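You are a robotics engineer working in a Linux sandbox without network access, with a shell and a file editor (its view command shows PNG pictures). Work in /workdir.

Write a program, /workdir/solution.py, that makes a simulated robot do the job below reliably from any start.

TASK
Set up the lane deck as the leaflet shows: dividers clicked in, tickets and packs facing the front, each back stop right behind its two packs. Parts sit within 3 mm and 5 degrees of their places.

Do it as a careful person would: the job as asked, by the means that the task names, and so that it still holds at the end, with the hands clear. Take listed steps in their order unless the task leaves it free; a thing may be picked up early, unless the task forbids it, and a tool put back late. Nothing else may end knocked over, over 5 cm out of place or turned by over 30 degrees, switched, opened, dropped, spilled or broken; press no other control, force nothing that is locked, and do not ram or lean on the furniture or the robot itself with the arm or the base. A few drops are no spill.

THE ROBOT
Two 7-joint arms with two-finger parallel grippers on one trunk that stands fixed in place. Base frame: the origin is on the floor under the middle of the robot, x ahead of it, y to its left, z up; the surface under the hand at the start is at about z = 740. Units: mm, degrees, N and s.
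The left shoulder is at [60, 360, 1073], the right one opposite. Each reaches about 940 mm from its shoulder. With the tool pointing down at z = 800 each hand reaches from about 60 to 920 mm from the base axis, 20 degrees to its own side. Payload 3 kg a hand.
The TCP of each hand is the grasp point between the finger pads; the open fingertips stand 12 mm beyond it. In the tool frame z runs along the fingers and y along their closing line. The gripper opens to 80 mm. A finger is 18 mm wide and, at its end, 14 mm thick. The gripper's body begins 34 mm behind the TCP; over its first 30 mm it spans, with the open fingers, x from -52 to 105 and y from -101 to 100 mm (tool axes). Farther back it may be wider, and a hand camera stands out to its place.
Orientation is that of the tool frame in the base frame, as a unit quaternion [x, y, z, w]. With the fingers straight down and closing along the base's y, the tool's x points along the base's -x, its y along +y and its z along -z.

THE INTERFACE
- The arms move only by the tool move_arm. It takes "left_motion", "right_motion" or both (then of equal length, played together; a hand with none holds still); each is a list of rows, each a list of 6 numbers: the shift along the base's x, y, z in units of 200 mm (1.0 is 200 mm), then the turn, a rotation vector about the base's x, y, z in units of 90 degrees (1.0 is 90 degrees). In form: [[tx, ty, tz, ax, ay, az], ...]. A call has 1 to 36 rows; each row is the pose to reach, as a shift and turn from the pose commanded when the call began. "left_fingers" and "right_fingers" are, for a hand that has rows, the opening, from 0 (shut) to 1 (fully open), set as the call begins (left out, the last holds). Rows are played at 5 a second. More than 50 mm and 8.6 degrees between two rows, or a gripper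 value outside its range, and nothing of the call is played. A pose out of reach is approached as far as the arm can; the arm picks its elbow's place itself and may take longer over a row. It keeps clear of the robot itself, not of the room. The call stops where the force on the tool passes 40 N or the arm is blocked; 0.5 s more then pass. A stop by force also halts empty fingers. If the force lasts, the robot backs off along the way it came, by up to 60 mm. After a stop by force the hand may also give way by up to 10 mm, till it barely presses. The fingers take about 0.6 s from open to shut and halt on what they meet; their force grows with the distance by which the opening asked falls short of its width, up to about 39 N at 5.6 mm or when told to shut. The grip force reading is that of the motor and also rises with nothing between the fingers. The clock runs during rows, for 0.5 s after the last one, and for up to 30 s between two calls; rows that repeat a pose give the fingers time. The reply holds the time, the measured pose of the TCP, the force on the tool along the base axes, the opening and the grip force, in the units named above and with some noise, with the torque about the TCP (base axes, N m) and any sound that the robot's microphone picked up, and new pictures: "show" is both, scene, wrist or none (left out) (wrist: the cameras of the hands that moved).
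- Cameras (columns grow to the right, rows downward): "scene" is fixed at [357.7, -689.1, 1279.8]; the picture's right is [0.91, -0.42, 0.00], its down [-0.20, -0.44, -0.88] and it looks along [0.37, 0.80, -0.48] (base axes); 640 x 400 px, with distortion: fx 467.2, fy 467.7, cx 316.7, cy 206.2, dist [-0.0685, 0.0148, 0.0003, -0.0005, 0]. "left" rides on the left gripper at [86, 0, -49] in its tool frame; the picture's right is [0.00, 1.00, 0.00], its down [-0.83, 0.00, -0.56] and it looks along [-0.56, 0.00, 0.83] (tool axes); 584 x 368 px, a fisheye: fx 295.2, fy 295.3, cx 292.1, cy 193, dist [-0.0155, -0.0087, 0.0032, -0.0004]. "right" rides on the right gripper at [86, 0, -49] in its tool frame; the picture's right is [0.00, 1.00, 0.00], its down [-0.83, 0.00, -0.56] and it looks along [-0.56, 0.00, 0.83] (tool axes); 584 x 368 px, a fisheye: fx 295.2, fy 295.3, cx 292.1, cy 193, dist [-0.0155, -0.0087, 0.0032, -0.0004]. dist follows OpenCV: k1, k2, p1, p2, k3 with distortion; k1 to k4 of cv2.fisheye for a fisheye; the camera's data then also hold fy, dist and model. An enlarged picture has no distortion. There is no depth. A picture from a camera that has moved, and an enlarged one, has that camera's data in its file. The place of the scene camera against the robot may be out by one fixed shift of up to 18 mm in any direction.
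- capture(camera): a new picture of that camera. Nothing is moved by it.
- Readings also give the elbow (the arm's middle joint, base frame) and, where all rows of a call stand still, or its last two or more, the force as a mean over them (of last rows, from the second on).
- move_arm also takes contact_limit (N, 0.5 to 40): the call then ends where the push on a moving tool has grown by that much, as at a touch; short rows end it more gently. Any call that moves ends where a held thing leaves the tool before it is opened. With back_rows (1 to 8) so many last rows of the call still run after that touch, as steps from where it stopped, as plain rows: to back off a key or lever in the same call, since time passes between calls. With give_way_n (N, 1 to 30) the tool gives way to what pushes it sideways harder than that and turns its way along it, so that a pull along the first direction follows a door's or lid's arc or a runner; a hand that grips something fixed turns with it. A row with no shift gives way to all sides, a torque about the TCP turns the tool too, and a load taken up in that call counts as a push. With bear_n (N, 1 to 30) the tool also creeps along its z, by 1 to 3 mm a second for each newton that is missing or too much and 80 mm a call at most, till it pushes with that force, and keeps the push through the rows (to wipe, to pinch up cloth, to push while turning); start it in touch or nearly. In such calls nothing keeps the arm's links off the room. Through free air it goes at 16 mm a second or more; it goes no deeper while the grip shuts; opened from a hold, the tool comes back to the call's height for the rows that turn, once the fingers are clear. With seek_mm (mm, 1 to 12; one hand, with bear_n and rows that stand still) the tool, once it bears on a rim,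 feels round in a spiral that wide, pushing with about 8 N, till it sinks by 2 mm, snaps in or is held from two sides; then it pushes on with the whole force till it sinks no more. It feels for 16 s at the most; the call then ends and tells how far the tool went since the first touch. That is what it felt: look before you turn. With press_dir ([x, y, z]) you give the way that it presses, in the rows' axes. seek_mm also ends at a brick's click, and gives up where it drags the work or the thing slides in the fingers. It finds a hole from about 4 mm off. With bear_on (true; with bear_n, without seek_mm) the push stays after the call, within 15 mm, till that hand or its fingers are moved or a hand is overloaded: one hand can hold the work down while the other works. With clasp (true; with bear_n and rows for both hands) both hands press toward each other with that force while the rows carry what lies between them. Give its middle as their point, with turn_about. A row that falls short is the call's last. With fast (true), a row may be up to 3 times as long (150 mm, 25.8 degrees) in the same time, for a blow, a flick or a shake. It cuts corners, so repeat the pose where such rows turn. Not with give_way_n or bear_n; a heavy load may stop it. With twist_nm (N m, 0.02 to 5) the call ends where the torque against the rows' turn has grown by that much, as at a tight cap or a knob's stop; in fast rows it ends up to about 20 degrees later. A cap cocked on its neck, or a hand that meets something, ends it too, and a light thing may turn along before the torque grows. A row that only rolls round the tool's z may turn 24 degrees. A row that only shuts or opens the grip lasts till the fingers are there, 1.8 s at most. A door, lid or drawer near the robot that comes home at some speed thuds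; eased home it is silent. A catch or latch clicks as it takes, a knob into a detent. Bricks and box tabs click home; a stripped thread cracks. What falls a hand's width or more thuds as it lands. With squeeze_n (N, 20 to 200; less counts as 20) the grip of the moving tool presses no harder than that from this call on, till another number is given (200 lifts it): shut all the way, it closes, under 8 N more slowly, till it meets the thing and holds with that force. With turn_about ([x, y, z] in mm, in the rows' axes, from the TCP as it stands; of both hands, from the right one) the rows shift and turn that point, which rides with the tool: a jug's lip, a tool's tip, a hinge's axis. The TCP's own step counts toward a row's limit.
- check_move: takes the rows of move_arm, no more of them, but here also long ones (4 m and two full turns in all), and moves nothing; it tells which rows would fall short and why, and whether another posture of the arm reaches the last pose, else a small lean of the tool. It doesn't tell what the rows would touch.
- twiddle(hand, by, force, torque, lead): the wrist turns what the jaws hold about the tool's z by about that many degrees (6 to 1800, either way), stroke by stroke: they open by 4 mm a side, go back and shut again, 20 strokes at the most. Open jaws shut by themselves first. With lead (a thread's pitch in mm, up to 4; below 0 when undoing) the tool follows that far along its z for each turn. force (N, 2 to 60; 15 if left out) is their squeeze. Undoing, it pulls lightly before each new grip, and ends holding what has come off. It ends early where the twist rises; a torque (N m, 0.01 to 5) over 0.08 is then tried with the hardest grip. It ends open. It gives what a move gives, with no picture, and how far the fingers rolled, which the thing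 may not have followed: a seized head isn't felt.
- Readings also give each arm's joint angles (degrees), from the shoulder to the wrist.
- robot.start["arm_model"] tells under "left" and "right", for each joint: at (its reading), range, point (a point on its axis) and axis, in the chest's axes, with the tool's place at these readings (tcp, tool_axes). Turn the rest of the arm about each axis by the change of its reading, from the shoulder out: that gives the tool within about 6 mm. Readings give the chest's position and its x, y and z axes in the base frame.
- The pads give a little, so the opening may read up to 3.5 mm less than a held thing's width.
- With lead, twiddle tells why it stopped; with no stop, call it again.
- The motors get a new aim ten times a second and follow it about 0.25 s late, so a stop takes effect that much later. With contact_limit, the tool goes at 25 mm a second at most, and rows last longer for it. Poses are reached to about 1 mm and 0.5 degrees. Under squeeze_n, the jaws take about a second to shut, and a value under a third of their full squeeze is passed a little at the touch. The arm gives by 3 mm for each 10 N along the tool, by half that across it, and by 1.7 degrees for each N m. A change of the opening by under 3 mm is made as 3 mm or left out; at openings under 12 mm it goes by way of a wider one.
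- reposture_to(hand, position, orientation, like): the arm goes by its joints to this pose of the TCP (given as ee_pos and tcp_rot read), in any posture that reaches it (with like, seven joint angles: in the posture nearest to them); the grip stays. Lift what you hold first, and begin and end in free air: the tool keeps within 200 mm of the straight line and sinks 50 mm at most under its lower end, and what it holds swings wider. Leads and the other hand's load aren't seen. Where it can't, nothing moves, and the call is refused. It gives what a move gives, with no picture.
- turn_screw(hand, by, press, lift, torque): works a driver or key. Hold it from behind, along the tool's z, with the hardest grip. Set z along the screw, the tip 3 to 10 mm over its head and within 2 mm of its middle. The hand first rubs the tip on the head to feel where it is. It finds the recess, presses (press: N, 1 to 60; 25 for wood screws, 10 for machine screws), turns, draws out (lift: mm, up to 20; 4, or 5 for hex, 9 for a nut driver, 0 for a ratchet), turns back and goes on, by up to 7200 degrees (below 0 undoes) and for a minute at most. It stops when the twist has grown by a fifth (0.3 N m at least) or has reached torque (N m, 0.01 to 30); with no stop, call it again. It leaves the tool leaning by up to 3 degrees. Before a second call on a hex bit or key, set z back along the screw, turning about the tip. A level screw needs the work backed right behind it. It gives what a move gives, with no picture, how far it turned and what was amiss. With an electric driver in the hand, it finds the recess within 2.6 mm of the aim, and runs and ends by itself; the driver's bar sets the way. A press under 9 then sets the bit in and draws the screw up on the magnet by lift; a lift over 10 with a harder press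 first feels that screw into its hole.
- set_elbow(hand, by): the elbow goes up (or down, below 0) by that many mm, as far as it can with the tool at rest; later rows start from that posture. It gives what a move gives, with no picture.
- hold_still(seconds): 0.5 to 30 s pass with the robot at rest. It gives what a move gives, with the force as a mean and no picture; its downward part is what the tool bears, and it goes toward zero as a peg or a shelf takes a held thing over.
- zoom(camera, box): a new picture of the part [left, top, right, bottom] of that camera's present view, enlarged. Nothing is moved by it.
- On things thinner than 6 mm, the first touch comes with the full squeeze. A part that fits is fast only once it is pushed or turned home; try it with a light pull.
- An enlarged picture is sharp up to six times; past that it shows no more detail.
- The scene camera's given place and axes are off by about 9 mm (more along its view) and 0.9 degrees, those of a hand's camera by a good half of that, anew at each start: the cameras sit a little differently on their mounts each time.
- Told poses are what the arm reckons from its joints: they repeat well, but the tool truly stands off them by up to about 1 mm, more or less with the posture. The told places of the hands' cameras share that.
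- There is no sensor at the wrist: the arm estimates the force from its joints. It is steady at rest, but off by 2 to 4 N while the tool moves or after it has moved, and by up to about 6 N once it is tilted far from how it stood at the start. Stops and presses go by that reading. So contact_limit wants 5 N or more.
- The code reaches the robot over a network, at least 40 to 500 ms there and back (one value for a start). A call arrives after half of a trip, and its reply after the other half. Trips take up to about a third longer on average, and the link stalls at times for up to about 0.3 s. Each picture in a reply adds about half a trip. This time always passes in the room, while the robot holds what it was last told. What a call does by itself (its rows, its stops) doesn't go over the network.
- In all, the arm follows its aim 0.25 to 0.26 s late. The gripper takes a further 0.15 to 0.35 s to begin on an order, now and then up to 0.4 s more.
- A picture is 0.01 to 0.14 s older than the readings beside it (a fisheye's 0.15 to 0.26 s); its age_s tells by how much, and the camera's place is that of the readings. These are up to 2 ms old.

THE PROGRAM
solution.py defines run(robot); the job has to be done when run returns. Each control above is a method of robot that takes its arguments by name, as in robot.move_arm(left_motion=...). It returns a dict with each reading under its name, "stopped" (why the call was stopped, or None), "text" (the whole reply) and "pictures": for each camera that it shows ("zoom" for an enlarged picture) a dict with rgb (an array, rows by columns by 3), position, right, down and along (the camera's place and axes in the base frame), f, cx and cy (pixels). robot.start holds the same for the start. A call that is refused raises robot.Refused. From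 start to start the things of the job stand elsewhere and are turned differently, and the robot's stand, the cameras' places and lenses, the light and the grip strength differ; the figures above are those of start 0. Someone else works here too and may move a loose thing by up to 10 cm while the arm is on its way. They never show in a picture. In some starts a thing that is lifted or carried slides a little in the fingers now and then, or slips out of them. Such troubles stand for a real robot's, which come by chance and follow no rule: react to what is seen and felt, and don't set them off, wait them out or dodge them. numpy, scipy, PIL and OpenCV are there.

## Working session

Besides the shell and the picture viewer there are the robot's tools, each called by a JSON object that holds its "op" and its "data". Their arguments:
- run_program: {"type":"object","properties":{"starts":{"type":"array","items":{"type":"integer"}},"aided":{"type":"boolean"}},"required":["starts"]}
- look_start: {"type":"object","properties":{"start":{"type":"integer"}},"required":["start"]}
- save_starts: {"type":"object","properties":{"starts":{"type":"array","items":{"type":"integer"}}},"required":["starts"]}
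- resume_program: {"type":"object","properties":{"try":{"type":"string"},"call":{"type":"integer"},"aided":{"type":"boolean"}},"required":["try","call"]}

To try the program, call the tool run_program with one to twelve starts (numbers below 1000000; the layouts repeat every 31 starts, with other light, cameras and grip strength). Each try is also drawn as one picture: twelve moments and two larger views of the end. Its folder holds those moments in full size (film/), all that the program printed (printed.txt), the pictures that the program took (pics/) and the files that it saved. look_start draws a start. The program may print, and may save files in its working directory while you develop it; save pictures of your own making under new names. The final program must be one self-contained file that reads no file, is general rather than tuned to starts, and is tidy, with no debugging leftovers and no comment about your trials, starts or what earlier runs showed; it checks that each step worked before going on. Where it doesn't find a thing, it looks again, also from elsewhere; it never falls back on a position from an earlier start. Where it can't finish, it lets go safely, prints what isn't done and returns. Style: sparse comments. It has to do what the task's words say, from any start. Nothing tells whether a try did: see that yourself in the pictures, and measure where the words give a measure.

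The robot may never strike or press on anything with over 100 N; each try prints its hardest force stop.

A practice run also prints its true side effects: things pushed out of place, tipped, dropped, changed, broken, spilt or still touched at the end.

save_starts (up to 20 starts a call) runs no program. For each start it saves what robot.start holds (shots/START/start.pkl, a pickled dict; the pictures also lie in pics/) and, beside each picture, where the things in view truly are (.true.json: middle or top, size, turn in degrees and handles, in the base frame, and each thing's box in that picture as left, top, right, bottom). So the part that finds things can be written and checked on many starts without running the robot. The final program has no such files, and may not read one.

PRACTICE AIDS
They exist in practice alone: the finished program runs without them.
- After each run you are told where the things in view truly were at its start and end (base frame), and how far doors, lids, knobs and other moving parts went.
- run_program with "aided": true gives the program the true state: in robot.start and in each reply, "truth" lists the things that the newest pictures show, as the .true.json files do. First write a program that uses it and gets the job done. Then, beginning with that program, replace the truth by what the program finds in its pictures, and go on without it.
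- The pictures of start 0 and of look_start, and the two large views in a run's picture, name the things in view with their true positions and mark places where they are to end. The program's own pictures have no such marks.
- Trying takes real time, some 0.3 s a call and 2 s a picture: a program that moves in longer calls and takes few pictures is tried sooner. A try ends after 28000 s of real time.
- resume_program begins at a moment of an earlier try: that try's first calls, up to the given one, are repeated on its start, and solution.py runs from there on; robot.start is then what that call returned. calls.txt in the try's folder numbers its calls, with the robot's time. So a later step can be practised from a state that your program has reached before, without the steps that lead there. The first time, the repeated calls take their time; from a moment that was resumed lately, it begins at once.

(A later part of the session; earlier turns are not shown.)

{"op": "run_program", "data": {"starts": [47,37], "aided": true}}

```text
start 47: the program ran to its end; ended at 880 s after 369 calls; force stops 0; side effects: none; picture: runs/019_start47/film.png
truly, at the start (base frame, mm): aloe price fence middle [850.0, 396.0, 766.0], turned -69.0 degrees; back stop middle [852.0, 278.0, 788.0], turned -69.0 degrees; aloe mini wipes pack middle [572.0, -92.0, 768.0], turned -87.0 degrees; aloe mini wipes pack middle [719.0, -274.0, 768.0], turned -75.0 degrees; peach price fence middle [888.0, 410.0, 766.0], turned -69.0 degrees; back stop middle [890.0, 293.0, 788.0], turned -69.0 degrees; peach mini wipes pack middle [667.0, -111.0, 768.0], turned -61.0 degrees; peach mini wipes pack middle [545.0, -242.0, 768.0], turned -113.0 degrees; violet price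 fence middle [813.0, 381.0, 766.0], turned -69.0 degrees; back stop middle [927.0, 307.0, 788.0], turned -69.0 degrees; violet mini wipes pack middle [737.0, -97.0, 768.0], turned -98.0 degrees; violet mini wipes pack middle [647.0, -272.0, 768.0], turned -78.0 degrees; lane divider middle [632.0, 300.0, 745.0], turned 82.0 degrees; lane divider middle [618.0, 364.0, 766.0], turned -89.0 degrees; lane divider middle [642.0, 406.0, 766.0], turned -91.0 degrees; lane divider middle [684.0, 484.0, 745.0], turned 80.0 degrees
truly, at the end (base frame, mm): aloe price fence middle [555.0, 190.0, 778.0], turned -90.0 degrees; back stop middle [776.0, 280.0, 788.0], turned -69.0 degrees; aloe mini wipes pack middle [572.0, -92.0, 768.0], turned -87.0 degrees; aloe mini wipes pack middle [719.0, -274.0, 768.0], turned -75.0 degrees; peach price fence middle [555.0, 110.0, 778.0], turned -90.0 degrees; back stop middle [816.0, 295.0, 788.0], turned -69.0 degrees; peach mini wipes pack middle [629.0, -142.0, 753.0], turned -61.0 degrees; peach mini wipes pack middle [480.0, -80.0, 768.0], turned -90.0 degrees; violet price fence middle [556.0, 30.0, 778.0], turned -90.0 degrees; back stop middle [851.0, 308.0, 788.0], turned -69.0 degrees; violet mini wipes pack middle [578.0, 31.0, 796.0], turned -90.0 degrees; violet mini wipes pack middle [647.0, -272.0, 768.0], turned -78.0 degrees; lane divider middle [624.0, 230.0, 784.0], turned -90.0 degrees; lane divider middle [624.0, -10.0, 784.0], turned -90.0 degrees; lane divider middle [624.0, 70.0, 784.0], turned -90.0 degrees; lane divider middle [624.0, 150.0, 784.0], turned -90.0 degrees
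03, 104, 105, 106, 107] [ 478.4 -301. ] [858.4  79. ] t=812
      confirm orange pack views[103, 104, 105, 106, 107] False [0. 0. 0. 0. 0. 0.] 0.0 ERR [ 0.1 78.9 -0.3] y-0.0 tilt0
      confirm orange pack views[103, 104, 105, 106, 107] False [0. 0. 0. 0. 0. 0.] 0.0 ERR [28.1 78.9 -0.3] y-0.0 tilt0
    <back stop [774.6 278.  788. ] h-68 u1.00>
    <back stop [811.5 293.7 788. ] h-70 u1.00>
    <back stop [850.1 305.7 788. ] h-70 u1.00>
    <violet pack [ 646.9 -271.9  768. ] h-78 u1.00>
    <green pack [ 719.7 -274.3  768. ] h-76 u1.00>
    <green pack [572.6 -92.6 768. ] h-87 u1.00>
    <orange pack [ 540.8 -249.3  768. ] h-93 u1.00>
    <orange pack [ 629.6 -142.5  751.5] h-61 u0.00>
    rack <rack [787.9 353.3 748. ] h-69 u1.00> missing [] seated 8
pick <orange pack [ 540.8 -249.3  768. ] h-93 u1.00> <orange pack [-46.   0.  28.] h-90 u1.00> t=812
      confirm orange pack views[108] True [-0.3 -0.6  0.  -0.   0.  -0.2] 0.94 ERR [ 0.2  0.  -0. ] y-0.2 tilt0
  grasp right <orange pack [ 540.2 -249.   768. ] h-93 u1.00> grip(w26 at[ 2.3  0.  47.3] in[ 0.3  0.  -1. ]) t=820
      confirm orange pack views[109] True [-0.   0.7  0.   0.   0.   0.1] 0.78 ERR [ 0.9 -0.  -0. ] y-0.2 tilt0
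insert right <orange pack [-46.   0.  28.] h-90 u1.00> t=839
  ~ right   short 96.5 F [1.8, 0.2, -2.6] gap 25.8
the right hand did not get there
insert right <orange pack [-46.   0.  28.] h-90 u1.00> t=846
  ~ right   short 95.8 F [0.1, -0.4, -1.8] gap 25.8
the right hand did not get there
insert right <orange pack [-46.   0.  28.] h-90 u1.00> t=848
  ~ right   short 97.0 F [2.6, 4.7, -2.6] gap 25.8
the right hand did not get there
insert right <orange pack [-46.   0.  28.] h-90 u1.00> t=850
  ~ right   short 96.9 F [2.7, 4.8, -2.5] gap 25.8
the right hand did not get there
insert right <orange pack [-46.   0.  28.] h-90 u1.00> t=853
  ~ right   short 96.9 F [2.6, 4.6, -2.7] gap 25.8
the right hand did not get there
insert right <orange pack [-46.   0.  28.] h-90 u1.00> t=856
  ~ right   short 96.9 F [2.7, 4.7, -2.6] gap 25.8
the right hand did not get there
insert right <orange pack [-46.   0.  28.] h-90 u1.00> t=858
  ~ right   short 96.9 F [2.7, 4.6, -2.8] gap 25.8
the right hand did not get there
put_down right t=862
  ~ right stopped in row 13 (right hand): the force on the tool changed by as mu  short 4.9 F [1.9, 2.0, -1.5] gap 25.8
Not in place: orange pack, green pack, violet pack, orange pack, green pack, back stop, back stop, back stop
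real 1136 sim 880.2 looks 110

start 37: the program ran to its end; ended at 939 s after 419 calls; force stops 0; side effects: none; picture: runs/019_start37/film.png
truly, at the start (base frame, mm): aloe price fence middle [854.0, 307.0, 766.0], turned -78.0 degrees; back stop middle [838.0, 192.0, 788.0], turned -78.0 degrees; aloe mini wipes pack middle [488.0, -115.0, 768.0], turned -112.0 degrees; aloe mini wipes pack middle [712.0, -325.0, 768.0], turned -95.0 degrees; peach price fence middle [894.0, 316.0, 766.0], turned -78.0 degrees; back stop middle [877.0, 200.0, 788.0], turned -78.0 degrees; peach mini wipes pack middle [688.0, -223.0, 768.0], turned -96.0 degrees; peach mini wipes pack middle [492.0, -216.0, 768.0], turned 66.0 degrees; violet price fence middle [815.0, 299.0, 766.0], turned -78.0 degrees; back stop middle [916.0, 208.0, 788.0], turned -78.0 degrees; violet mini wipes pack middle [597.0, -205.0, 768.0], turned -112.0 degrees; violet mini wipes pack middle [615.0, -340.0, 768.0], turned -57.0 degrees; lane divider middle [661.0, 195.0, 766.0], turned -108.0 degrees; lane divider middle [600.0, 255.0, 766.0], turned -94.0 degrees; lane divider middle [547.0, 309.0, 766.0], turned -91.0 degrees; lane divider middle [600.0, 389.0, 766.0], turned -100.0 degrees
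truly, at the end (base frame, mm): aloe price fence middle [555.0, 89.0, 778.0], turned -90.0 degrees; back stop middle [754.0, 200.0, 788.0], turned -79.0 degrees; aloe mini wipes pack middle [578.0, 89.0, 796.0], turned -89.0 degrees; aloe mini wipes pack middle [712.0, -325.0, 768.0], turned -95.0 degrees; peach price fence middle [556.0, 10.0, 778.0], turned -90.0 degrees; back stop middle [793.0, 208.0, 788.0], turned -79.0 degrees; peach mini wipes pack middle [578.0, 11.0, 796.0], turned -89.0 degrees; peach mini wipes pack middle [492.0, -216.0, 768.0], turned 66.0 degrees; violet price fence middle [555.0, -71.0, 778.0], turned -90.0 degrees; back stop middle [829.0, 216.0, 788.0], turned -79.0 degrees; violet mini wipes pack middle [578.0, -70.0, 796.0], turned -89.0 degrees; violet mini wipes pack middle [600.0, -361.0, 768.0], turned -90.0 degrees; lane divider middle [624.0, -30.0, 784.0], turned -90.0 degrees; lane divider middle [624.0, 130.0, 784.0], turned -90.0 degrees; lane divider middle [624.0, 50.0, 784.0], turned -90.0 degrees; lane divider middle [624.0, -110.0, 784.0], turned -90.0 degrees
0 u1.00> t=785
      confirm violet pack views[108] True [ 0.   0.5 -0.   0.   0.   0.4] 0.98 ERR [ 0.5  1.  -0. ] y0.4 tilt0
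  grasp right <violet pack [ 640.5 -240.   768. ] h-90 u1.00> grip(w26 at[-2.3  0.  47.3] in[-0.3  0.  -1. ]) t=790
      confirm violet pack views[109] True [-1.4 -0.9  0.   0.   0.  -1. ] 0.78 ERR [-0.5  2.4  0. ] y-0.6 tilt0
put_down right <violet pack [-18. -80.  28.] h-90 u1.00> t=806
  ~ right stopped in row 12 (right hand): the force on the tool changed by as mu  short 4.0 F [-0.3, -1.2, 0.1] gap 25.9
pick <violet pack [ 640. -240.  768.] h-135 u1.00> <violet pack [-18. -80.  28.] h-90 u1.00> t=822
      confirm violet pack views[110] True [ 1.9  0.4 -0.  -0.   0.   0.3] 0.98 ERR [-0.   0.3 -0. ] y0.3 tilt0
  grasp right <violet pack [ 639.  -241.7  768. ] h-135 u1.00> grip(w26 at[16.  0. 47.] in[ 0.  0. -1.]) t=827
      confirm violet pack views[111] True [-1.9 -0.5  0.   0.   0.  -0.8] 0.81 ERR [ 1.   2.1 -0. ] y-0.5 tilt0
put_down right <violet pack [-18. -80.  28.] h-90 u1.00> t=844
  ~ right stopped in row 12 (right hand): the force on the tool changed by as mu  short 4.1 F [1.9, 1.2, 2.9] gap 25.5
pick <violet pack [ 600. -320.  768.] h-135 u1.00> <violet pack [-18. -80.  28.] h-90 u1.00> t=860
      confirm violet pack views[112] True [ 0.5  0.6 -0.   0.   0.   0.1] 0.96 ERR [ 0.1  0.2 -0. ] y0.1 tilt0
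  grasp right <violet pack [ 600.1 -320.8  768. ] h-135 u1.00> grip(w26 at[ 0.  0. 47.] in[ 0.  0. -1.]) t=865
      confirm violet pack views[113] True [-1.4 -0.4  0.   0.  -0.  -0.4] 0.83 ERR [0.9 1.5 0. ] y-0.3 tilt0
put_down right <violet pack [-18. -80.  28.] h-90 u1.00> t=881
  ~ right stopped in row 13 (right hand): the force on the tool changed by as mu  short 4.0 F [-0.5, 0.1, 2.4] gap 25.5
pick <violet pack [ 600. -360.  768.] h-135 u1.00> <violet pack [-18. -80.  28.] h-90 u1.00> t=897
      confirm violet pack views[114] True [ 0.7  1.  -0.   0.   0.   0.8] 0.99 ERR [ 0.3 -0.2 -0. ] y-0.2 tilt0
  grasp right <violet pack [ 600.3 -361.2  768. ] h-134 u1.00> grip(w26 at[-16.   0.  47.] in[ 0.  0. -1.]) t=901
      confirm violet pack views[115] True [-0.8 -0.4  0.  -0.  -0.  -0.3] 0.82 ERR [ 0.5  0.6 -0. ] y-0.6 tilt0
put_down right <violet pack [-18. -80.  28.] h-90 u1.00> t=918
  ~ right stopped in row 13 (right hand): the force on the tool changed by as mu  short 4.2 F [-0.7, 0.0, 2.5] gap 25.5
Not in place: violet pack, orange pack, green pack, back stop, back stop, back stop
real 1255 sim 939.0 looks 116
```

```bash
cd /workdir && wc -l src/*.py dev_rec.py && ls runs | tail -8 && cat src/a_core.py src/c_hand.py
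```

```text
  120 src/a_core.py
  186 src/b1_shapes.py
  305 src/b2_view.py
  156 src/b3_search.py
  170 src/c_hand.py
   86 src/d_grips.py
  180 src/e_bench.py
  566 src/f_job.py
   93 dev_rec.py
 1862 total
016_start47
017_start33
017_start54
018_start32
018_start37
018_start47
019_start37
019_start47
"""Sets up the lane deck: dividers, price fences, two rows of packs, back stops."""
from functools import lru_cache
from itertools import product

import cv2
import numpy as np
from scipy.ndimage import gaussian_filter1d
from scipy.spatial import ConvexHull
from scipy.spatial.transform import Rotation

# Poses are 4x4 matrices in the base frame; mm, degrees, N.
X, Y, Z = np.eye(3)
FINGERS_DOWN = np.diag([-1.0, 1.0, -1.0, 1.0])
TIP = 12.0
TABLE_Z = 740.0


class Trouble(Exception):
    """A step did not work; near: where things may now lie otherwise than thought."""

    def __init__(self, text, near=None):
        super().__init__(text)
        self.near = near


def shift(x=0.0, y=0.0, z=0.0):
    T = np.eye(4)
    T[:3, 3] = x, y, z
    return T


def turn(x=0.0, y=0.0, z=0.0):
    T = np.eye(4)
    T[:3, :3] = cv2.Rodrigues(np.radians([x, y, z]))[0]
    return T


def frame(point, z, y):
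    T = shift(*point)
    T[:3, :3] = np.c_[np.cross(y, z), y, z]
    return T


def twist(v):
    return shift(*v[:3]) @ turn(*v[3:6])


def inv(T):
    U = np.eye(4)
    U[:3, :3] = T[:3, :3].T
    U[:3, 3] = -T[:3, :3].T @ T[:3, 3]
    return U


def carry(T, points):
    return np.asarray(points, float) @ T[:3, :3].T + T[:3, 3]


def rotvec(T):
    return Rotation.from_matrix(T[:3, :3]).as_rotvec(degrees=True)


def apart(A, B):
    return np.linalg.norm(A[:3, 3] - B[:3, 3]), np.linalg.norm(rotvec(inv(A) @ B))


def heading(v):
    return np.degrees(np.arctan2(v[1], v[0]))


def wrap(angle, middle=0.0):
    return (angle - middle + 180.0) % 360.0 - 180.0 + middle


def unit(v):
    return v / (np.linalg.norm(v, axis=-1, keepdims=True) + 1e-12)


def tool(point, yaw, pitch=0.0):
    """Fingers down; at yaw 0 the camera looks along +x, and pitch tips its view down."""
    return shift(*point) @ turn(z=yaw) @ turn(y=pitch) @ FINGERS_DOWN


def at_height(T, z):
    return shift(z=z - T[2, 3]) @ T


def solve(residuals, x, rounds=2):
    """Gauss-Newton; residuals(x) gives (measurements, priors), the former weighted robustly."""
    for _ in range(rounds):
        n = len(residuals(x)[0])
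        r = np.concatenate(residuals(x))
        J = np.array([np.concatenate(residuals(x + 1e-3 * e)) - r for e in np.eye(len(x))]).T / 1e-3
        step, w = np.zeros(len(x)), np.ones(len(r))
        for softness in (8.0, 4.0, 2.0, 2.0):
            w[:n] = 1.0 / (1.0 + ((r + J @ step)[:n] / softness) ** 2)
            step = np.linalg.solve(J.T @ (J * w[:, None]) + 1e-9 * np.eye(len(x)), -J.T @ (w * r))
        x = x + step
    return x


def told_pose(picture):
    T = shift(*picture["position"])
    u, _, vt = np.linalg.svd(np.array([picture["right"], picture["down"], picture["along"]], float).T)
    T[:3, :3] = u @ vt
    return T


def lens(picture, local):
    """Pixels of points given in the camera's own axes."""
    x, y, z = local[..., 0], local[..., 1], local[..., 2]
    if picture.get("model") == "fisheye":
        r = np.hypot(x, y) + 1e-9
        t = np.minimum(np.arctan2(r, z), 1.5)
        k = picture["dist"]
        s = t * (1 + t * t * (k[0] + t * t * (k[1] + t * t * (k[2] + t * t * k[3])))) / r
    else:
        s = 1.0 / np.maximum(z, 1.0)
    return np.stack([picture["cx"] + picture["f"] * x * s,
                     picture["cy"] + picture.get("fy", picture["f"]) * y * s], -1)


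# ---------------------------------------------------------------- hands

UPPER_ARM, LOWER_ARM, ELBOW_KINK, WRIST_OFFSET, WRIST_BACK = 326.6, 392.8, 12.1, 88.0, 207.0
FOREARM = Shape(box((-55, 55), (-55, 55), (-55, 400)), step=25.0)


def forearm(wrist, elbow):
    along = unit(elbow - wrist)
    return FOREARM, frame(wrist, along, unit(np.cross(along, [0.1, 1, 0])))


class Posture:
    """How an arm stands at a tool pose, with its elbow up.

    spare: how far it stays short of its full stretch. swivel, bend, roll: the wrist's three joints,
    the last from the middle of its range. margin: the least leeway in any of these.
    """

    def __init__(self, shoulder, T):
        z, flange = T[:3, 2], carry(T, [0, 0, -WRIST_BACK])
        way = flange - shoulder
        self.spare = UPPER_ARM + LOWER_ARM - np.hypot(np.linalg.norm(way - way @ z * z) - WRIST_OFFSET, way @ z)
        out = unit(way - way @ z * z)
        for _ in range(3):
            way = flange - WRIST_OFFSET * out - shoulder
            span, side = np.linalg.norm(way), unit(np.cross(Z, way))
            dip = np.arccos(np.clip((span ** 2 + LOWER_ARM ** 2 - UPPER_ARM ** 2) / (2 * span * LOWER_ARM), -1, 1))
            line, along = (np.cos(a) * way / span + np.sin(a) * np.cross(side, way / span)
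                           for a in (dip, dip + np.radians(ELBOW_KINK)))
            out = unit(along - along @ z * z)
        self.forearm = forearm(flange, shoulder + way - LOWER_ARM * line)
        hinge = np.cross(out, z)
        self.swivel = heading([hinge @ side, np.cross(side, hinge) @ along])
        self.bend = np.degrees(np.arccos(along @ z))
        self.roll = wrap(heading([-T[:3, 0] @ out, -T[:3, 0] @ hinge]) + 45.0 * np.sign(shoulder[1]))
        self.margin = min(self.spare - 10.0, 158.0 - abs(self.roll), 2.0 * (self.bend - 10.0), 125.0 - abs(self.swivel))


class Hand:
    """One arm with its gripper and camera. held: what it holds, with its pose in the tool frame."""

    def __init__(self, robot, side):
        self.robot, self.side = robot, side
        self.sign = 1.0 if side == "left" else -1.0
        self.read(robot.start)
        self.optics = robot.start["pictures"][side]
        self.mount = inv(self.pose) @ told_pose(self.optics)
        self.skew = np.zeros(6)
        self.shoulder = np.add(robot.start["chest position"], robot.start["arm_model"][side]["point"][0])
        self.home = tool((410, 470 * self.sign, 1050), -30 * self.sign)
        self.other = self.held = self.width = None

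    def read(self, reply):
        self.reply = reply
        self.pose = shift(*reply[self.side + "_ee_pos"])
        self.pose[:3, :3] = Rotation.from_quat(reply[self.side + "_tcp_rot"]).as_matrix()
        self.gap = reply[self.side + "_finger_gap"]
        self.force, self.heard = reply[self.side + "_contact_force"], str(reply.get("heard"))

    @property
    def load(self):
        return self.held and self.held.moved(self.pose @ self.held.pose)

    @property
    def solid(self):
        return gripper(round(self.gap)), self.pose

    @property
    def arm(self):
        return [self.solid, forearm(carry(self.pose, [0, 0, -WRIST_BACK]), np.array(self.reply[self.side + "_elbow"]))]

    def posture(self, T):
        return Posture(self.shoulder, T)

    def spare(self, T):
        return self.posture(T).spare

    def strain(self, *poses):
        """A penalty for poses near the arm's limits or far on the other arm's side; infinite beyond the limits."""
        across = max(0.0, -self.sign * poses[0][1, 3] - 170.0) / 20.0
        return across + max(max(0.0, 15.0 - arm.margin) / 8.0 + (abs(arm.roll) / 130.0) ** 3 if arm.margin > 0 else np.inf
                            for arm in map(self.posture, poses))

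    def path(self, start, goal, step):
        """Poses along a straight line; the tool turns the way round that the wrist allows."""
        a, b = (heading([T[1, 1] - T[0, 0], -T[1, 0] - T[0, 1]]) for T in (start, goal))
        b = wrap(b, a + self.posture(goal).roll - self.posture(start).roll)
        lean_a, lean_b = rotvec(start @ inv(tool(0 * X, a))), rotvec(goal @ inv(tool(0 * X, b)))
        way = goal[:3, 3] - start[:3, 3]
        n = int(max(1, np.ceil(np.linalg.norm(way) / step),
                    np.ceil((abs(b - a) + np.linalg.norm(lean_b - lean_a)) / min(8.0, step / 3))))
        return [shift(*start[:3, 3] + s * way) @ turn(*lean_a + s * (lean_b - lean_a)) @ tool(0 * X, a + s * (b - a))
                for s in (np.r_[0.4 / n, np.arange(1, n) / n, 1 - 0.4 / n, 1.0] if n > 1 else [1.0])]

    def play(self, poses, opening=None, **options):
        """One call of move_arm; gives the reason why it stopped, if it did."""
        options[self.side + "_motion"] = [np.r_[(T[:3, 3] - self.pose[:3, 3]) / 200.0,
                                                rotvec(T @ inv(self.pose)) / 90.0].tolist() for T in poses]
        if opening is not None:
            options[self.side + "_fingers"] = float(np.clip(opening / 80.0, 0.0, 1.0))
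        self.read(self.robot.move_arm(**options))
        if self.held and ("left the tool" in (self.reply["stopped"] or "") or not self.grips(self.width)):
            lost, self.held = self.load, None
            raise Trouble(f"the {lost} slipped out of the {self.side} hand", lost.middle)
        return self.reply["stopped"]

    def move(self, *goals, step=40.0, **options):
        poses = []
        for goal in goals:
            poses += self.path(poses[-1] if poses else self.pose, goal, step) + [goal]
        while poses:
            n = 1
            while n < min(36, len(poses)) and apart(self.pose, poses[n])[1] < 130.0:
                n += 1
            stopped = self.play(poses[:n], **options)
            if stopped or apart(self.pose, poses[n - 1])[0] > 25.0:
                return stopped or "fell short"
            poses = poses[n:]
        return None

    def unwind(self):
        """Brings the arm, in free air, back into its usual posture."""
        joints = self.reply[self.side + "_joint angles"]
        if self.pose[2, 3] > TABLE_Z + 170.0 and (abs(joints[2]) > 45.0 or abs(joints[4]) > 130.0 or joints[5] < 5.0):
            self.read(self.robot.reposture_to(hand=self.side, position=self.home[:3, 3].tolist(),
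                                              orientation=Rotation.from_matrix(self.home[:3, :3]).as_quat().tolist(),
                                              like=self.robot.start[self.side + "_joint angles"]))

    def creep(self, *goals, limit=8.0):
        """A slow move that ends at a touch; gives by how much it stayed short."""
        self.move(*goals, step=5.0, contact_limit=limit)
        return apart(self.pose, goals[-1])[0]

    def grips(self, width):
        return max(1.0, width - 4.5) < self.gap < width + 3.0

    def open(self, opening):
        self.held = None
        for _ in range(3):
            if abs(self.gap - opening) > 2.0:
                self.play([self.pose] * 3, opening=opening, squeeze_n=200)

    def shut(self, squeeze):
        self.play([self.pose] * 6, opening=0.0, squeeze_n=squeeze)
        for _ in range(3):
            before = self.gap
            self.play([self.pose])
            if before - self.gap < 0.4:
                break

    def viewpoint(self, target, distance, yaw, slant):
        """Tool pose whose camera faces the target, slant degrees off the vertical."""
        along = (tool((0, 0, 0), 0.0) @ self.mount)[:3, 2]
        T = tool((0, 0, 0), yaw, np.degrees(np.arctan2(along[0], -along[2])) - slant)
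        camera = T @ self.mount
        return shift(*(np.asarray(target) - distance * camera[:3, 2] - camera[:3, 3])) @ T

    def look(self, points=None):
        """A whole picture, or an enlarged one that takes in the given points."""
        if points is None:
            picture = self.robot.capture(camera=self.side)["pictures"][self.side]
        else:
            height, width = self.optics["rgb"].shape[:2]
            uv = lens(self.optics, carry(inv(self.pose @ self.mount @ twist(self.skew)), points))
            low = np.clip(uv.min(0) - 6, 0, [width - 40, height - 40])
            high = np.clip(uv.max(0) + 6, low + 40, [width, height])
            picture = self.robot.zoom(camera=self.side, box=[int(v) for v in (*low, *high)])["pictures"]["zoom"]
        return View(picture, self, [self.solid, self.other.solid])
```

```bash
cd /workdir && cat src/d_grips.py src/e_bench.py
```

```text
# ---------------------------------------------------------------- grips

class Grip:
    """A tool pose in a thing's frame, the width between the pads, and a penalty for awkwardness."""

    def __init__(self, pose, width, cost=0.0):
        self.pose, self.width, self.cost = pose, width, cost
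        self.release = min(80, max(15, width + 7))
        self.openings = sorted({min(80, width + 28), min(80, width + 16), self.release}, reverse=True)


def grips(*rows):
    """Rows: closing line, width, where the fingers enter, their way in, depth, leans, penalty. All are mirrored."""
    found = {}
    for closing, width, entry, way, depth, leans, cost in rows:
        for mirror, sign, side, lean in product(box((1, -1), (1, -1), (1,)), (1, -1), (1, -1), leans):
            way_in = carry(turn(*(side * lean * closing)), way * mirror)
            T = frame(entry * mirror + depth * way_in, way_in, sign * closing)
            found[tuple(T.round(2).ravel())] = Grip(T, width, cost + lean / 12.0)
    return sorted(found.values(), key=lambda grip: grip.cost)


LEANS = (0, 15, 30)
GRIPS = {
    DIVIDER: grips((Y, 3, (0, 0, 52), -Z, 11, LEANS, 0), (Y, 3, (26, 0, 52), -Z, 11, LEANS, 2),
                   (Y, 3, (58, 0, 26), -X, 11, LEANS, 4), (Z, 52, (28, 0, 26), Y, 0, (0,), 3)),
    FENCE: grips((Y, 4, (0, 0, 40), -Z, 9, LEANS, 0), (Y, 4, (18, 0, 40), -Z, 9, LEANS, 2),
                 (Y, 4, (36, 0, 20), -X, 9, LEANS, 4), (Y, 4, (0, 0, 0), Z, 9, LEANS, 4),
                 (Z, 40, (22, 0, 20), Y, 0, (0,), 3), (X, 72, (0, 0, 12), Y, 0, (0,), 5)),
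    STOP: grips((Y, 3, (0, 0, 84), -Z, 2.5, LEANS, 0), (X, 46, (0, 0, 84), -Z, 11, (10, 20, 28, 35), 3),
                (Y, 3, (23, 0, 45), -X, 9, LEANS, 4), (Y, 3, (0, 0, 0), Z, 12, LEANS, 4),
                (X, 46, (0, 0, 28), Y, 0, (0,), 3)),
    PACK: grips((Y, 26, (0, 0, 56), -Z, 9, LEANS, 0), (Y, 26, (16, 0, 56), -Z, 9, LEANS, 2),
                (X, 72, (0, 0, 56), -Z, 12, (*LEANS, 45), 4), (Y, 26, (36, 0, 28), -X, 9, LEANS, 4),
                (Y, 26, (0, 0, 0), Z, 9, LEANS, 4), (Z, 56, (14, -13, 28), Y, 10, LEANS, 3),
                (X, 72, (0, -13, 22), Y, 10, LEANS, 5))}
BACK_OFF = 70.0


def lowest(solid):
    return carry(solid[1], solid[0].corners)[:, 2].min()


def reach_for(thing, grip):
    """The tool pose that takes a resting thing, and the grip that results.

    The closing line is made level if it nearly is, and the fingertips stay on or above the table.
    """
    T = thing.pose @ grip.pose
    if abs(T[2, 1]) < 0.18:
        closing = unit(T[:3, 1] * [1, 1, 0])
        T = frame(T[:3, 3], unit(np.cross(T[:3, 0], closing)), closing)
    tips = carry(T, box((-9, 9), (-grip.width / 2 - 20, grip.width / 2 + 20), (TIP,)))[:, 2].min()
    back = max(0.0, TABLE_Z - tips) / -T[2, 2]
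    return T @ shift(z=-back), Grip(grip.pose @ shift(z=-back), grip.width, grip.cost + 50 * (back > TIP - 1.0))


def stands(kind, grip):
    """Whether a thing held so can be set down upright on the table."""
    return 0 in kind.rests and grip.pose[2, 2] < -0.65 and lowest((gripper(grip.release), grip.pose)) > 4.0


def room_between(giving, taking):
    """The least room between two hands on one thing, from the one's coming to the other's leaving."""
    if giving.pose[:3, 2] @ taking.pose[:3, 2] > 0.35:
        return 0.0
    one, other = gripper(giving.release), gripper(taking.openings[1])
    room = 10.0
    for a, b in ((0, 0), (0, -20), (-20, 0), (0, -45), (-45, 0)):
        if room > 0:
            room = clearance((one, giving.pose @ shift(z=a)), [(other, taking.pose @ shift(z=b))], room)
    return room


def meeting(giver, giving, taking):
    """The penalty, and the pose of a thing, for two grips on it to form a V in front of the robot."""
    left, right = (giving.pose, taking.pose)[::int(giver.sign)]
    vee = inv(frame((left + right)[:3, 3] / 2, -unit((left + right)[:3, 2]), unit((right - left)[:3, 2])))
    options = []
    for yaw in (0, -20, 20, -40, 40):
        pose = shift(490, 0, 840) @ turn(z=yaw) @ vee
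        options.append((abs(yaw) / 40 + sum(hand.strain(pose @ grip.pose, shift(z=60) @ pose @ grip.pose @ shift(z=-100))
                                            for hand, grip in ((giver, giving), (giver.other, taking))), pose))
    return min(options, key=lambda entry: entry[0])


# ---------------------------------------------------------------- the bench

def lane_places(kind, x, z):
    return [Thing(kind, "white" if kind is STOP else colour, shift(x, y, z) @ turn(z=-90))
            for colour, y in reversed(LANES.items())]


# The leaflet's steps; poses in the deck's frame.
STEPS = [[Thing(DIVIDER, "blue", shift(0, y, -10)) for y in GROOVES], lane_places(FENCE, FENCE_X, -10),
         lane_places(PACK, PACK_X[0], 0), lane_places(PACK, PACK_X[1], 0), lane_places(STOP, STOP_X, -10)]
PLACES = [place for step in STEPS for place in step]
SORTS = list({(place.kind, place.colour): place for place in PLACES}.values())
# The wall, and the other kit with its leaflet.
KEEP_OUT = [(Shape(points, step=150.0), np.eye(4)) for points in (
    box((1075, 1100), (-800, 1200), (740, 1600)), box((300, 1075), (640, 1200), (740, 820)),
    box((760, 1075), (620, 1200), (740, 1020)))]
TABLE = (Shape(box((200, 1100), (-800, 1200), (700, TABLE_Z)), step=400.0), np.eye(4))
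TIGHT = (1.5, 1.5, 0.01, 0.01, 0.01, 1.5)
NEAR = (3.0, 3.0, 0.01, 0.01, 0.01, 3.0)
SLIDES = (0, -12, 12, -24, 24, -36, 36)


class Bench:
    """What is known to be where."""

    def __init__(self):
        self.deck = self.rack = self.leaflet = None
        self.things = []

    def solids(self, without=None, form="bulk"):
        things = [thing for thing in (*self.things, self.rack, self.leaflet) if thing and thing is not without]
        return [getattr(thing, form) for thing in things] + [(DECK, self.deck)] * (self.deck is not None)

    def screens(self, without=None):
        """What may hide a thing from a camera."""
        return self.solids(without, "solid")

    def target(self, place):
        return place.moved(self.deck @ place.pose)

    def stock(self, sort):
        return [thing for thing in self.things if (thing.kind, thing.colour) == (sort.kind, sort.colour)]

    def missing(self, sort):
        return sum((place.kind, place.colour) == (sort.kind, sort.colour) for place in PLACES) - len(self.stock(sort))

    def offset(self, thing, place):
        """A thing's shift from a place along the deck's axes, and its turn from it."""
        target = self.target(place)
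        angle = min(apart(way.pose, target.pose)[1] for way in thing.ways())
        return (thing.middle - target.middle) @ self.deck[:3, :3], angle

    def seated(self, place):
        return any(thing.place is place for thing in self.things)

    def racked(self):
        return [thing for thing in self.things if self.rack and thing.upright
                and RACK.shape.depth(carry(inv(self.rack.pose) @ thing.pose, [(0, 0, 2)]))[0] < 0]

    def move_deck(self, pose):
        for thing in self.things:
            x, y, z = carry(inv(self.deck), thing.middle)
            if abs(x) < 75 and abs(y) < 136 and z > 0:
                thing.pose = pose @ inv(self.deck) @ thing.pose
        self.deck = pose

    def track_deck(self, views, covers=(), spans=(0, 20)):
        """Brings the deck's pose up to date, and the views into line with it."""
        covers = [thing.solid for thing in self.things] + list(covers)
        for span in spans:
            guess = self.deck
            if span:
                guess = spot(views, guess, RIMS, (span, span), np.linspace(-span, span, 11) / 5, covers * (span < 40))[0]
            riders = [(shape, guess @ inv(self.deck) @ pose) for shape, pose in covers] if span > 40 else covers
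            pose, share = register(views, guess, (3.0, 2.0, 1.2), riders)
            if share > 0.55:
                return self.move_deck(pose)
            for view in views:
                view.nudge = np.zeros(6)
        raise Trouble("the deck does not show where it was", self.deck[:3, 3])

    def find_leaflet(self, views):
        guess = spot(views, shift(870, -150, TABLE_Z) @ turn(z=-90), LEAFLET_EDGE, (260, 130), np.arange(-24, 25, 2))[0]
        self.leaflet = fit(Thing(LEAFLET, None, guess), views, LEVEL, (14, 8, 4))[0]

    def match(self, thing, views, freedom=TIGHT, reaches=(6, 4, 2), slides=(0,), fitter=fit):
        """A thing's pose as the views show it, if they show it about where it is thought to be."""
        screens = self.screens(thing)
        guesses = [thing.moved(thing.pose @ shift(x)) for x in slides]
        seen, support = best_fit(fitter, guesses, views, freedom, reaches, screens)
        body = filled(seen, views, screens)
        least = 0.35 if thing.kind is PACK and body > 0.7 else 0.5
        return seen.pose if support > least and body > 0.3 else None

    def confirm(self, thing, *args):
        pose = self.match(thing, *args)
        thing.pose = thing.pose if pose is None else pose
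        return pose is not None

    def borne_out(self, thing, views):
        screens = self.screens(thing)
        views = best_views(thing, [view for view in views if len(outline(view, thing, screens)) > 20])
        if thing.clicked or len(views) < 2 or not thing.place and self.confirm(thing, views, LEVEL):
            return True
        return sum(self.match(thing, [view]) is not None for view in views) >= (1 if thing.place else 0.6 * len(views))

    def find_rack(self, hull):
        def parts(rack):
            return [Thing(FENCE if x < 0 else STOP, None, rack.pose @ shift(x, y, z)) for x, y, z in RACK_SLOTS]

        tried, before = [], self.rack
        for guess in hull.guesses(Thing(RACK, "wood", None), self.things, TABLE_Z, 5) + [before] * bool(before):
            for rack in guess.flips()[:2]:
                views = best_views(rack, hull.views)
                for reaches in ((16,), (10,), (5, 3)):
                    rack, support = fit(rack, views, LEVEL, reaches, [part.solid for part in parts(rack)])
                hint = sum(filled(Thing(FENCE, colour, part.pose), views, ())
                           for part in parts(rack)[:3] for colour in LANES)
                if support > 0.5:
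                    tried.append((support + hint + 0.3 * bool(before and apart(rack.pose, before.pose)[1] < 60),
                                  rack, views))
        if tried:
            _, self.rack, views = max(tried, key=lambda entry: entry[0])
            slots = [part for part in parts(self.rack) if not any(overlap(part, thing) for thing in self.things)]
            for slot in slots:
                screens = self.screens() + [part.solid for part in slots if part is not slot]
                options = []
                for sort in SORTS:
                    if sort.kind is slot.kind and self.missing(sort) > 0:
                        thing, support = fit(sort.moved(slot.pose), views, TIGHT, (3, 2), screens)
                        options.append((support * filled(thing, views, screens), thing))
                support, thing = max(options, key=lambda entry: entry[0], default=(0.0, None))
                if support > (0.5 if slot.kind is STOP else 0.25):
                    self.things.append(fit_any_way(thing, views, TIGHT, (4, 2), screens)[0])

    def take_stock(self, views, low, high, leaning):
        """Forgets the things that the views don't bear out, and seeks all that are missing."""
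        for thing in list(self.things):
            if np.all((low < thing.middle[:2]) & (thing.middle[:2] < high)) and not self.borne_out(thing, views):
                self.things.remove(thing)
        for thing in map(self.target, PLACES if leaning else ()):
            if self.missing(thing) > 0 and not any(overlap(thing, other) for other in self.things):
                self.things += [thing] * self.confirm(thing, views)
        hull = Hull(views, (*low, TABLE_Z + 2), (*high, TABLE_Z + 125))
        if any(self.missing(sort) for sort in SORTS if sort.kind in (FENCE, STOP)):
            self.find_rack(hull)
        for floor in (TABLE_Z, self.deck[2, 3], None) if leaning else (TABLE_Z,):
            for sort in SORTS:
                fixed = [solid for solid in self.screens() if solid[0] in (DECK, RACK.shape, LEAFLET.shape)]
                self.things += hull.seek(sort, self.things, fixed, self.missing(sort), floor)

    def room(self, T, opening, solids, held=None, enough=30.0):
        room = clearance((gripper(round(opening)), T), solids, enough)
        return clearance((held.kind.bulk, T @ held.pose), solids, room) if held else room

    def pick_cost(self, hand, thing, T, grip):
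        """The penalty for taking a thing at this tool pose, and the widest opening that has room."""
        cost = hand.strain(T, T @ shift(z=-BACK_OFF), shift(z=45) @ T) + grip.cost
        if cost < 50:
            solids = self.solids(thing) + KEEP_OUT
            for number, opening in enumerate(grip.openings):
                if lowest((gripper(opening), T)) > TABLE_Z - 1.5:
                    room = min(self.room(U, opening, solids, enough=8.0)
                               for U in (T, T @ shift(z=-25), T @ shift(z=-BACK_OFF), shift(z=45) @ T))
                    if room > (3.0 if opening > grip.release else 1.0):
                        return cost + 0.5 * number + (8.0 - room) / 3.0, opening
        return np.inf, None

    def put_cost(self, hand, thing, grip):
        """The penalty for setting a thing down at its pose with this grip."""
        T = thing.pose @ grip.pose
        cost = hand.strain(T, shift(z=75) @ T) if T[2, 2] < -0.65 else np.inf
        if cost < np.inf:
            solids = self.solids() + KEEP_OUT + [TABLE]
            if min(self.room(U, grip.release, solids, enough=2.0)
                   for U in (T, shift(z=20) @ T, T @ shift(z=-25))) < 0.4:
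                return np.inf
        return cost
```

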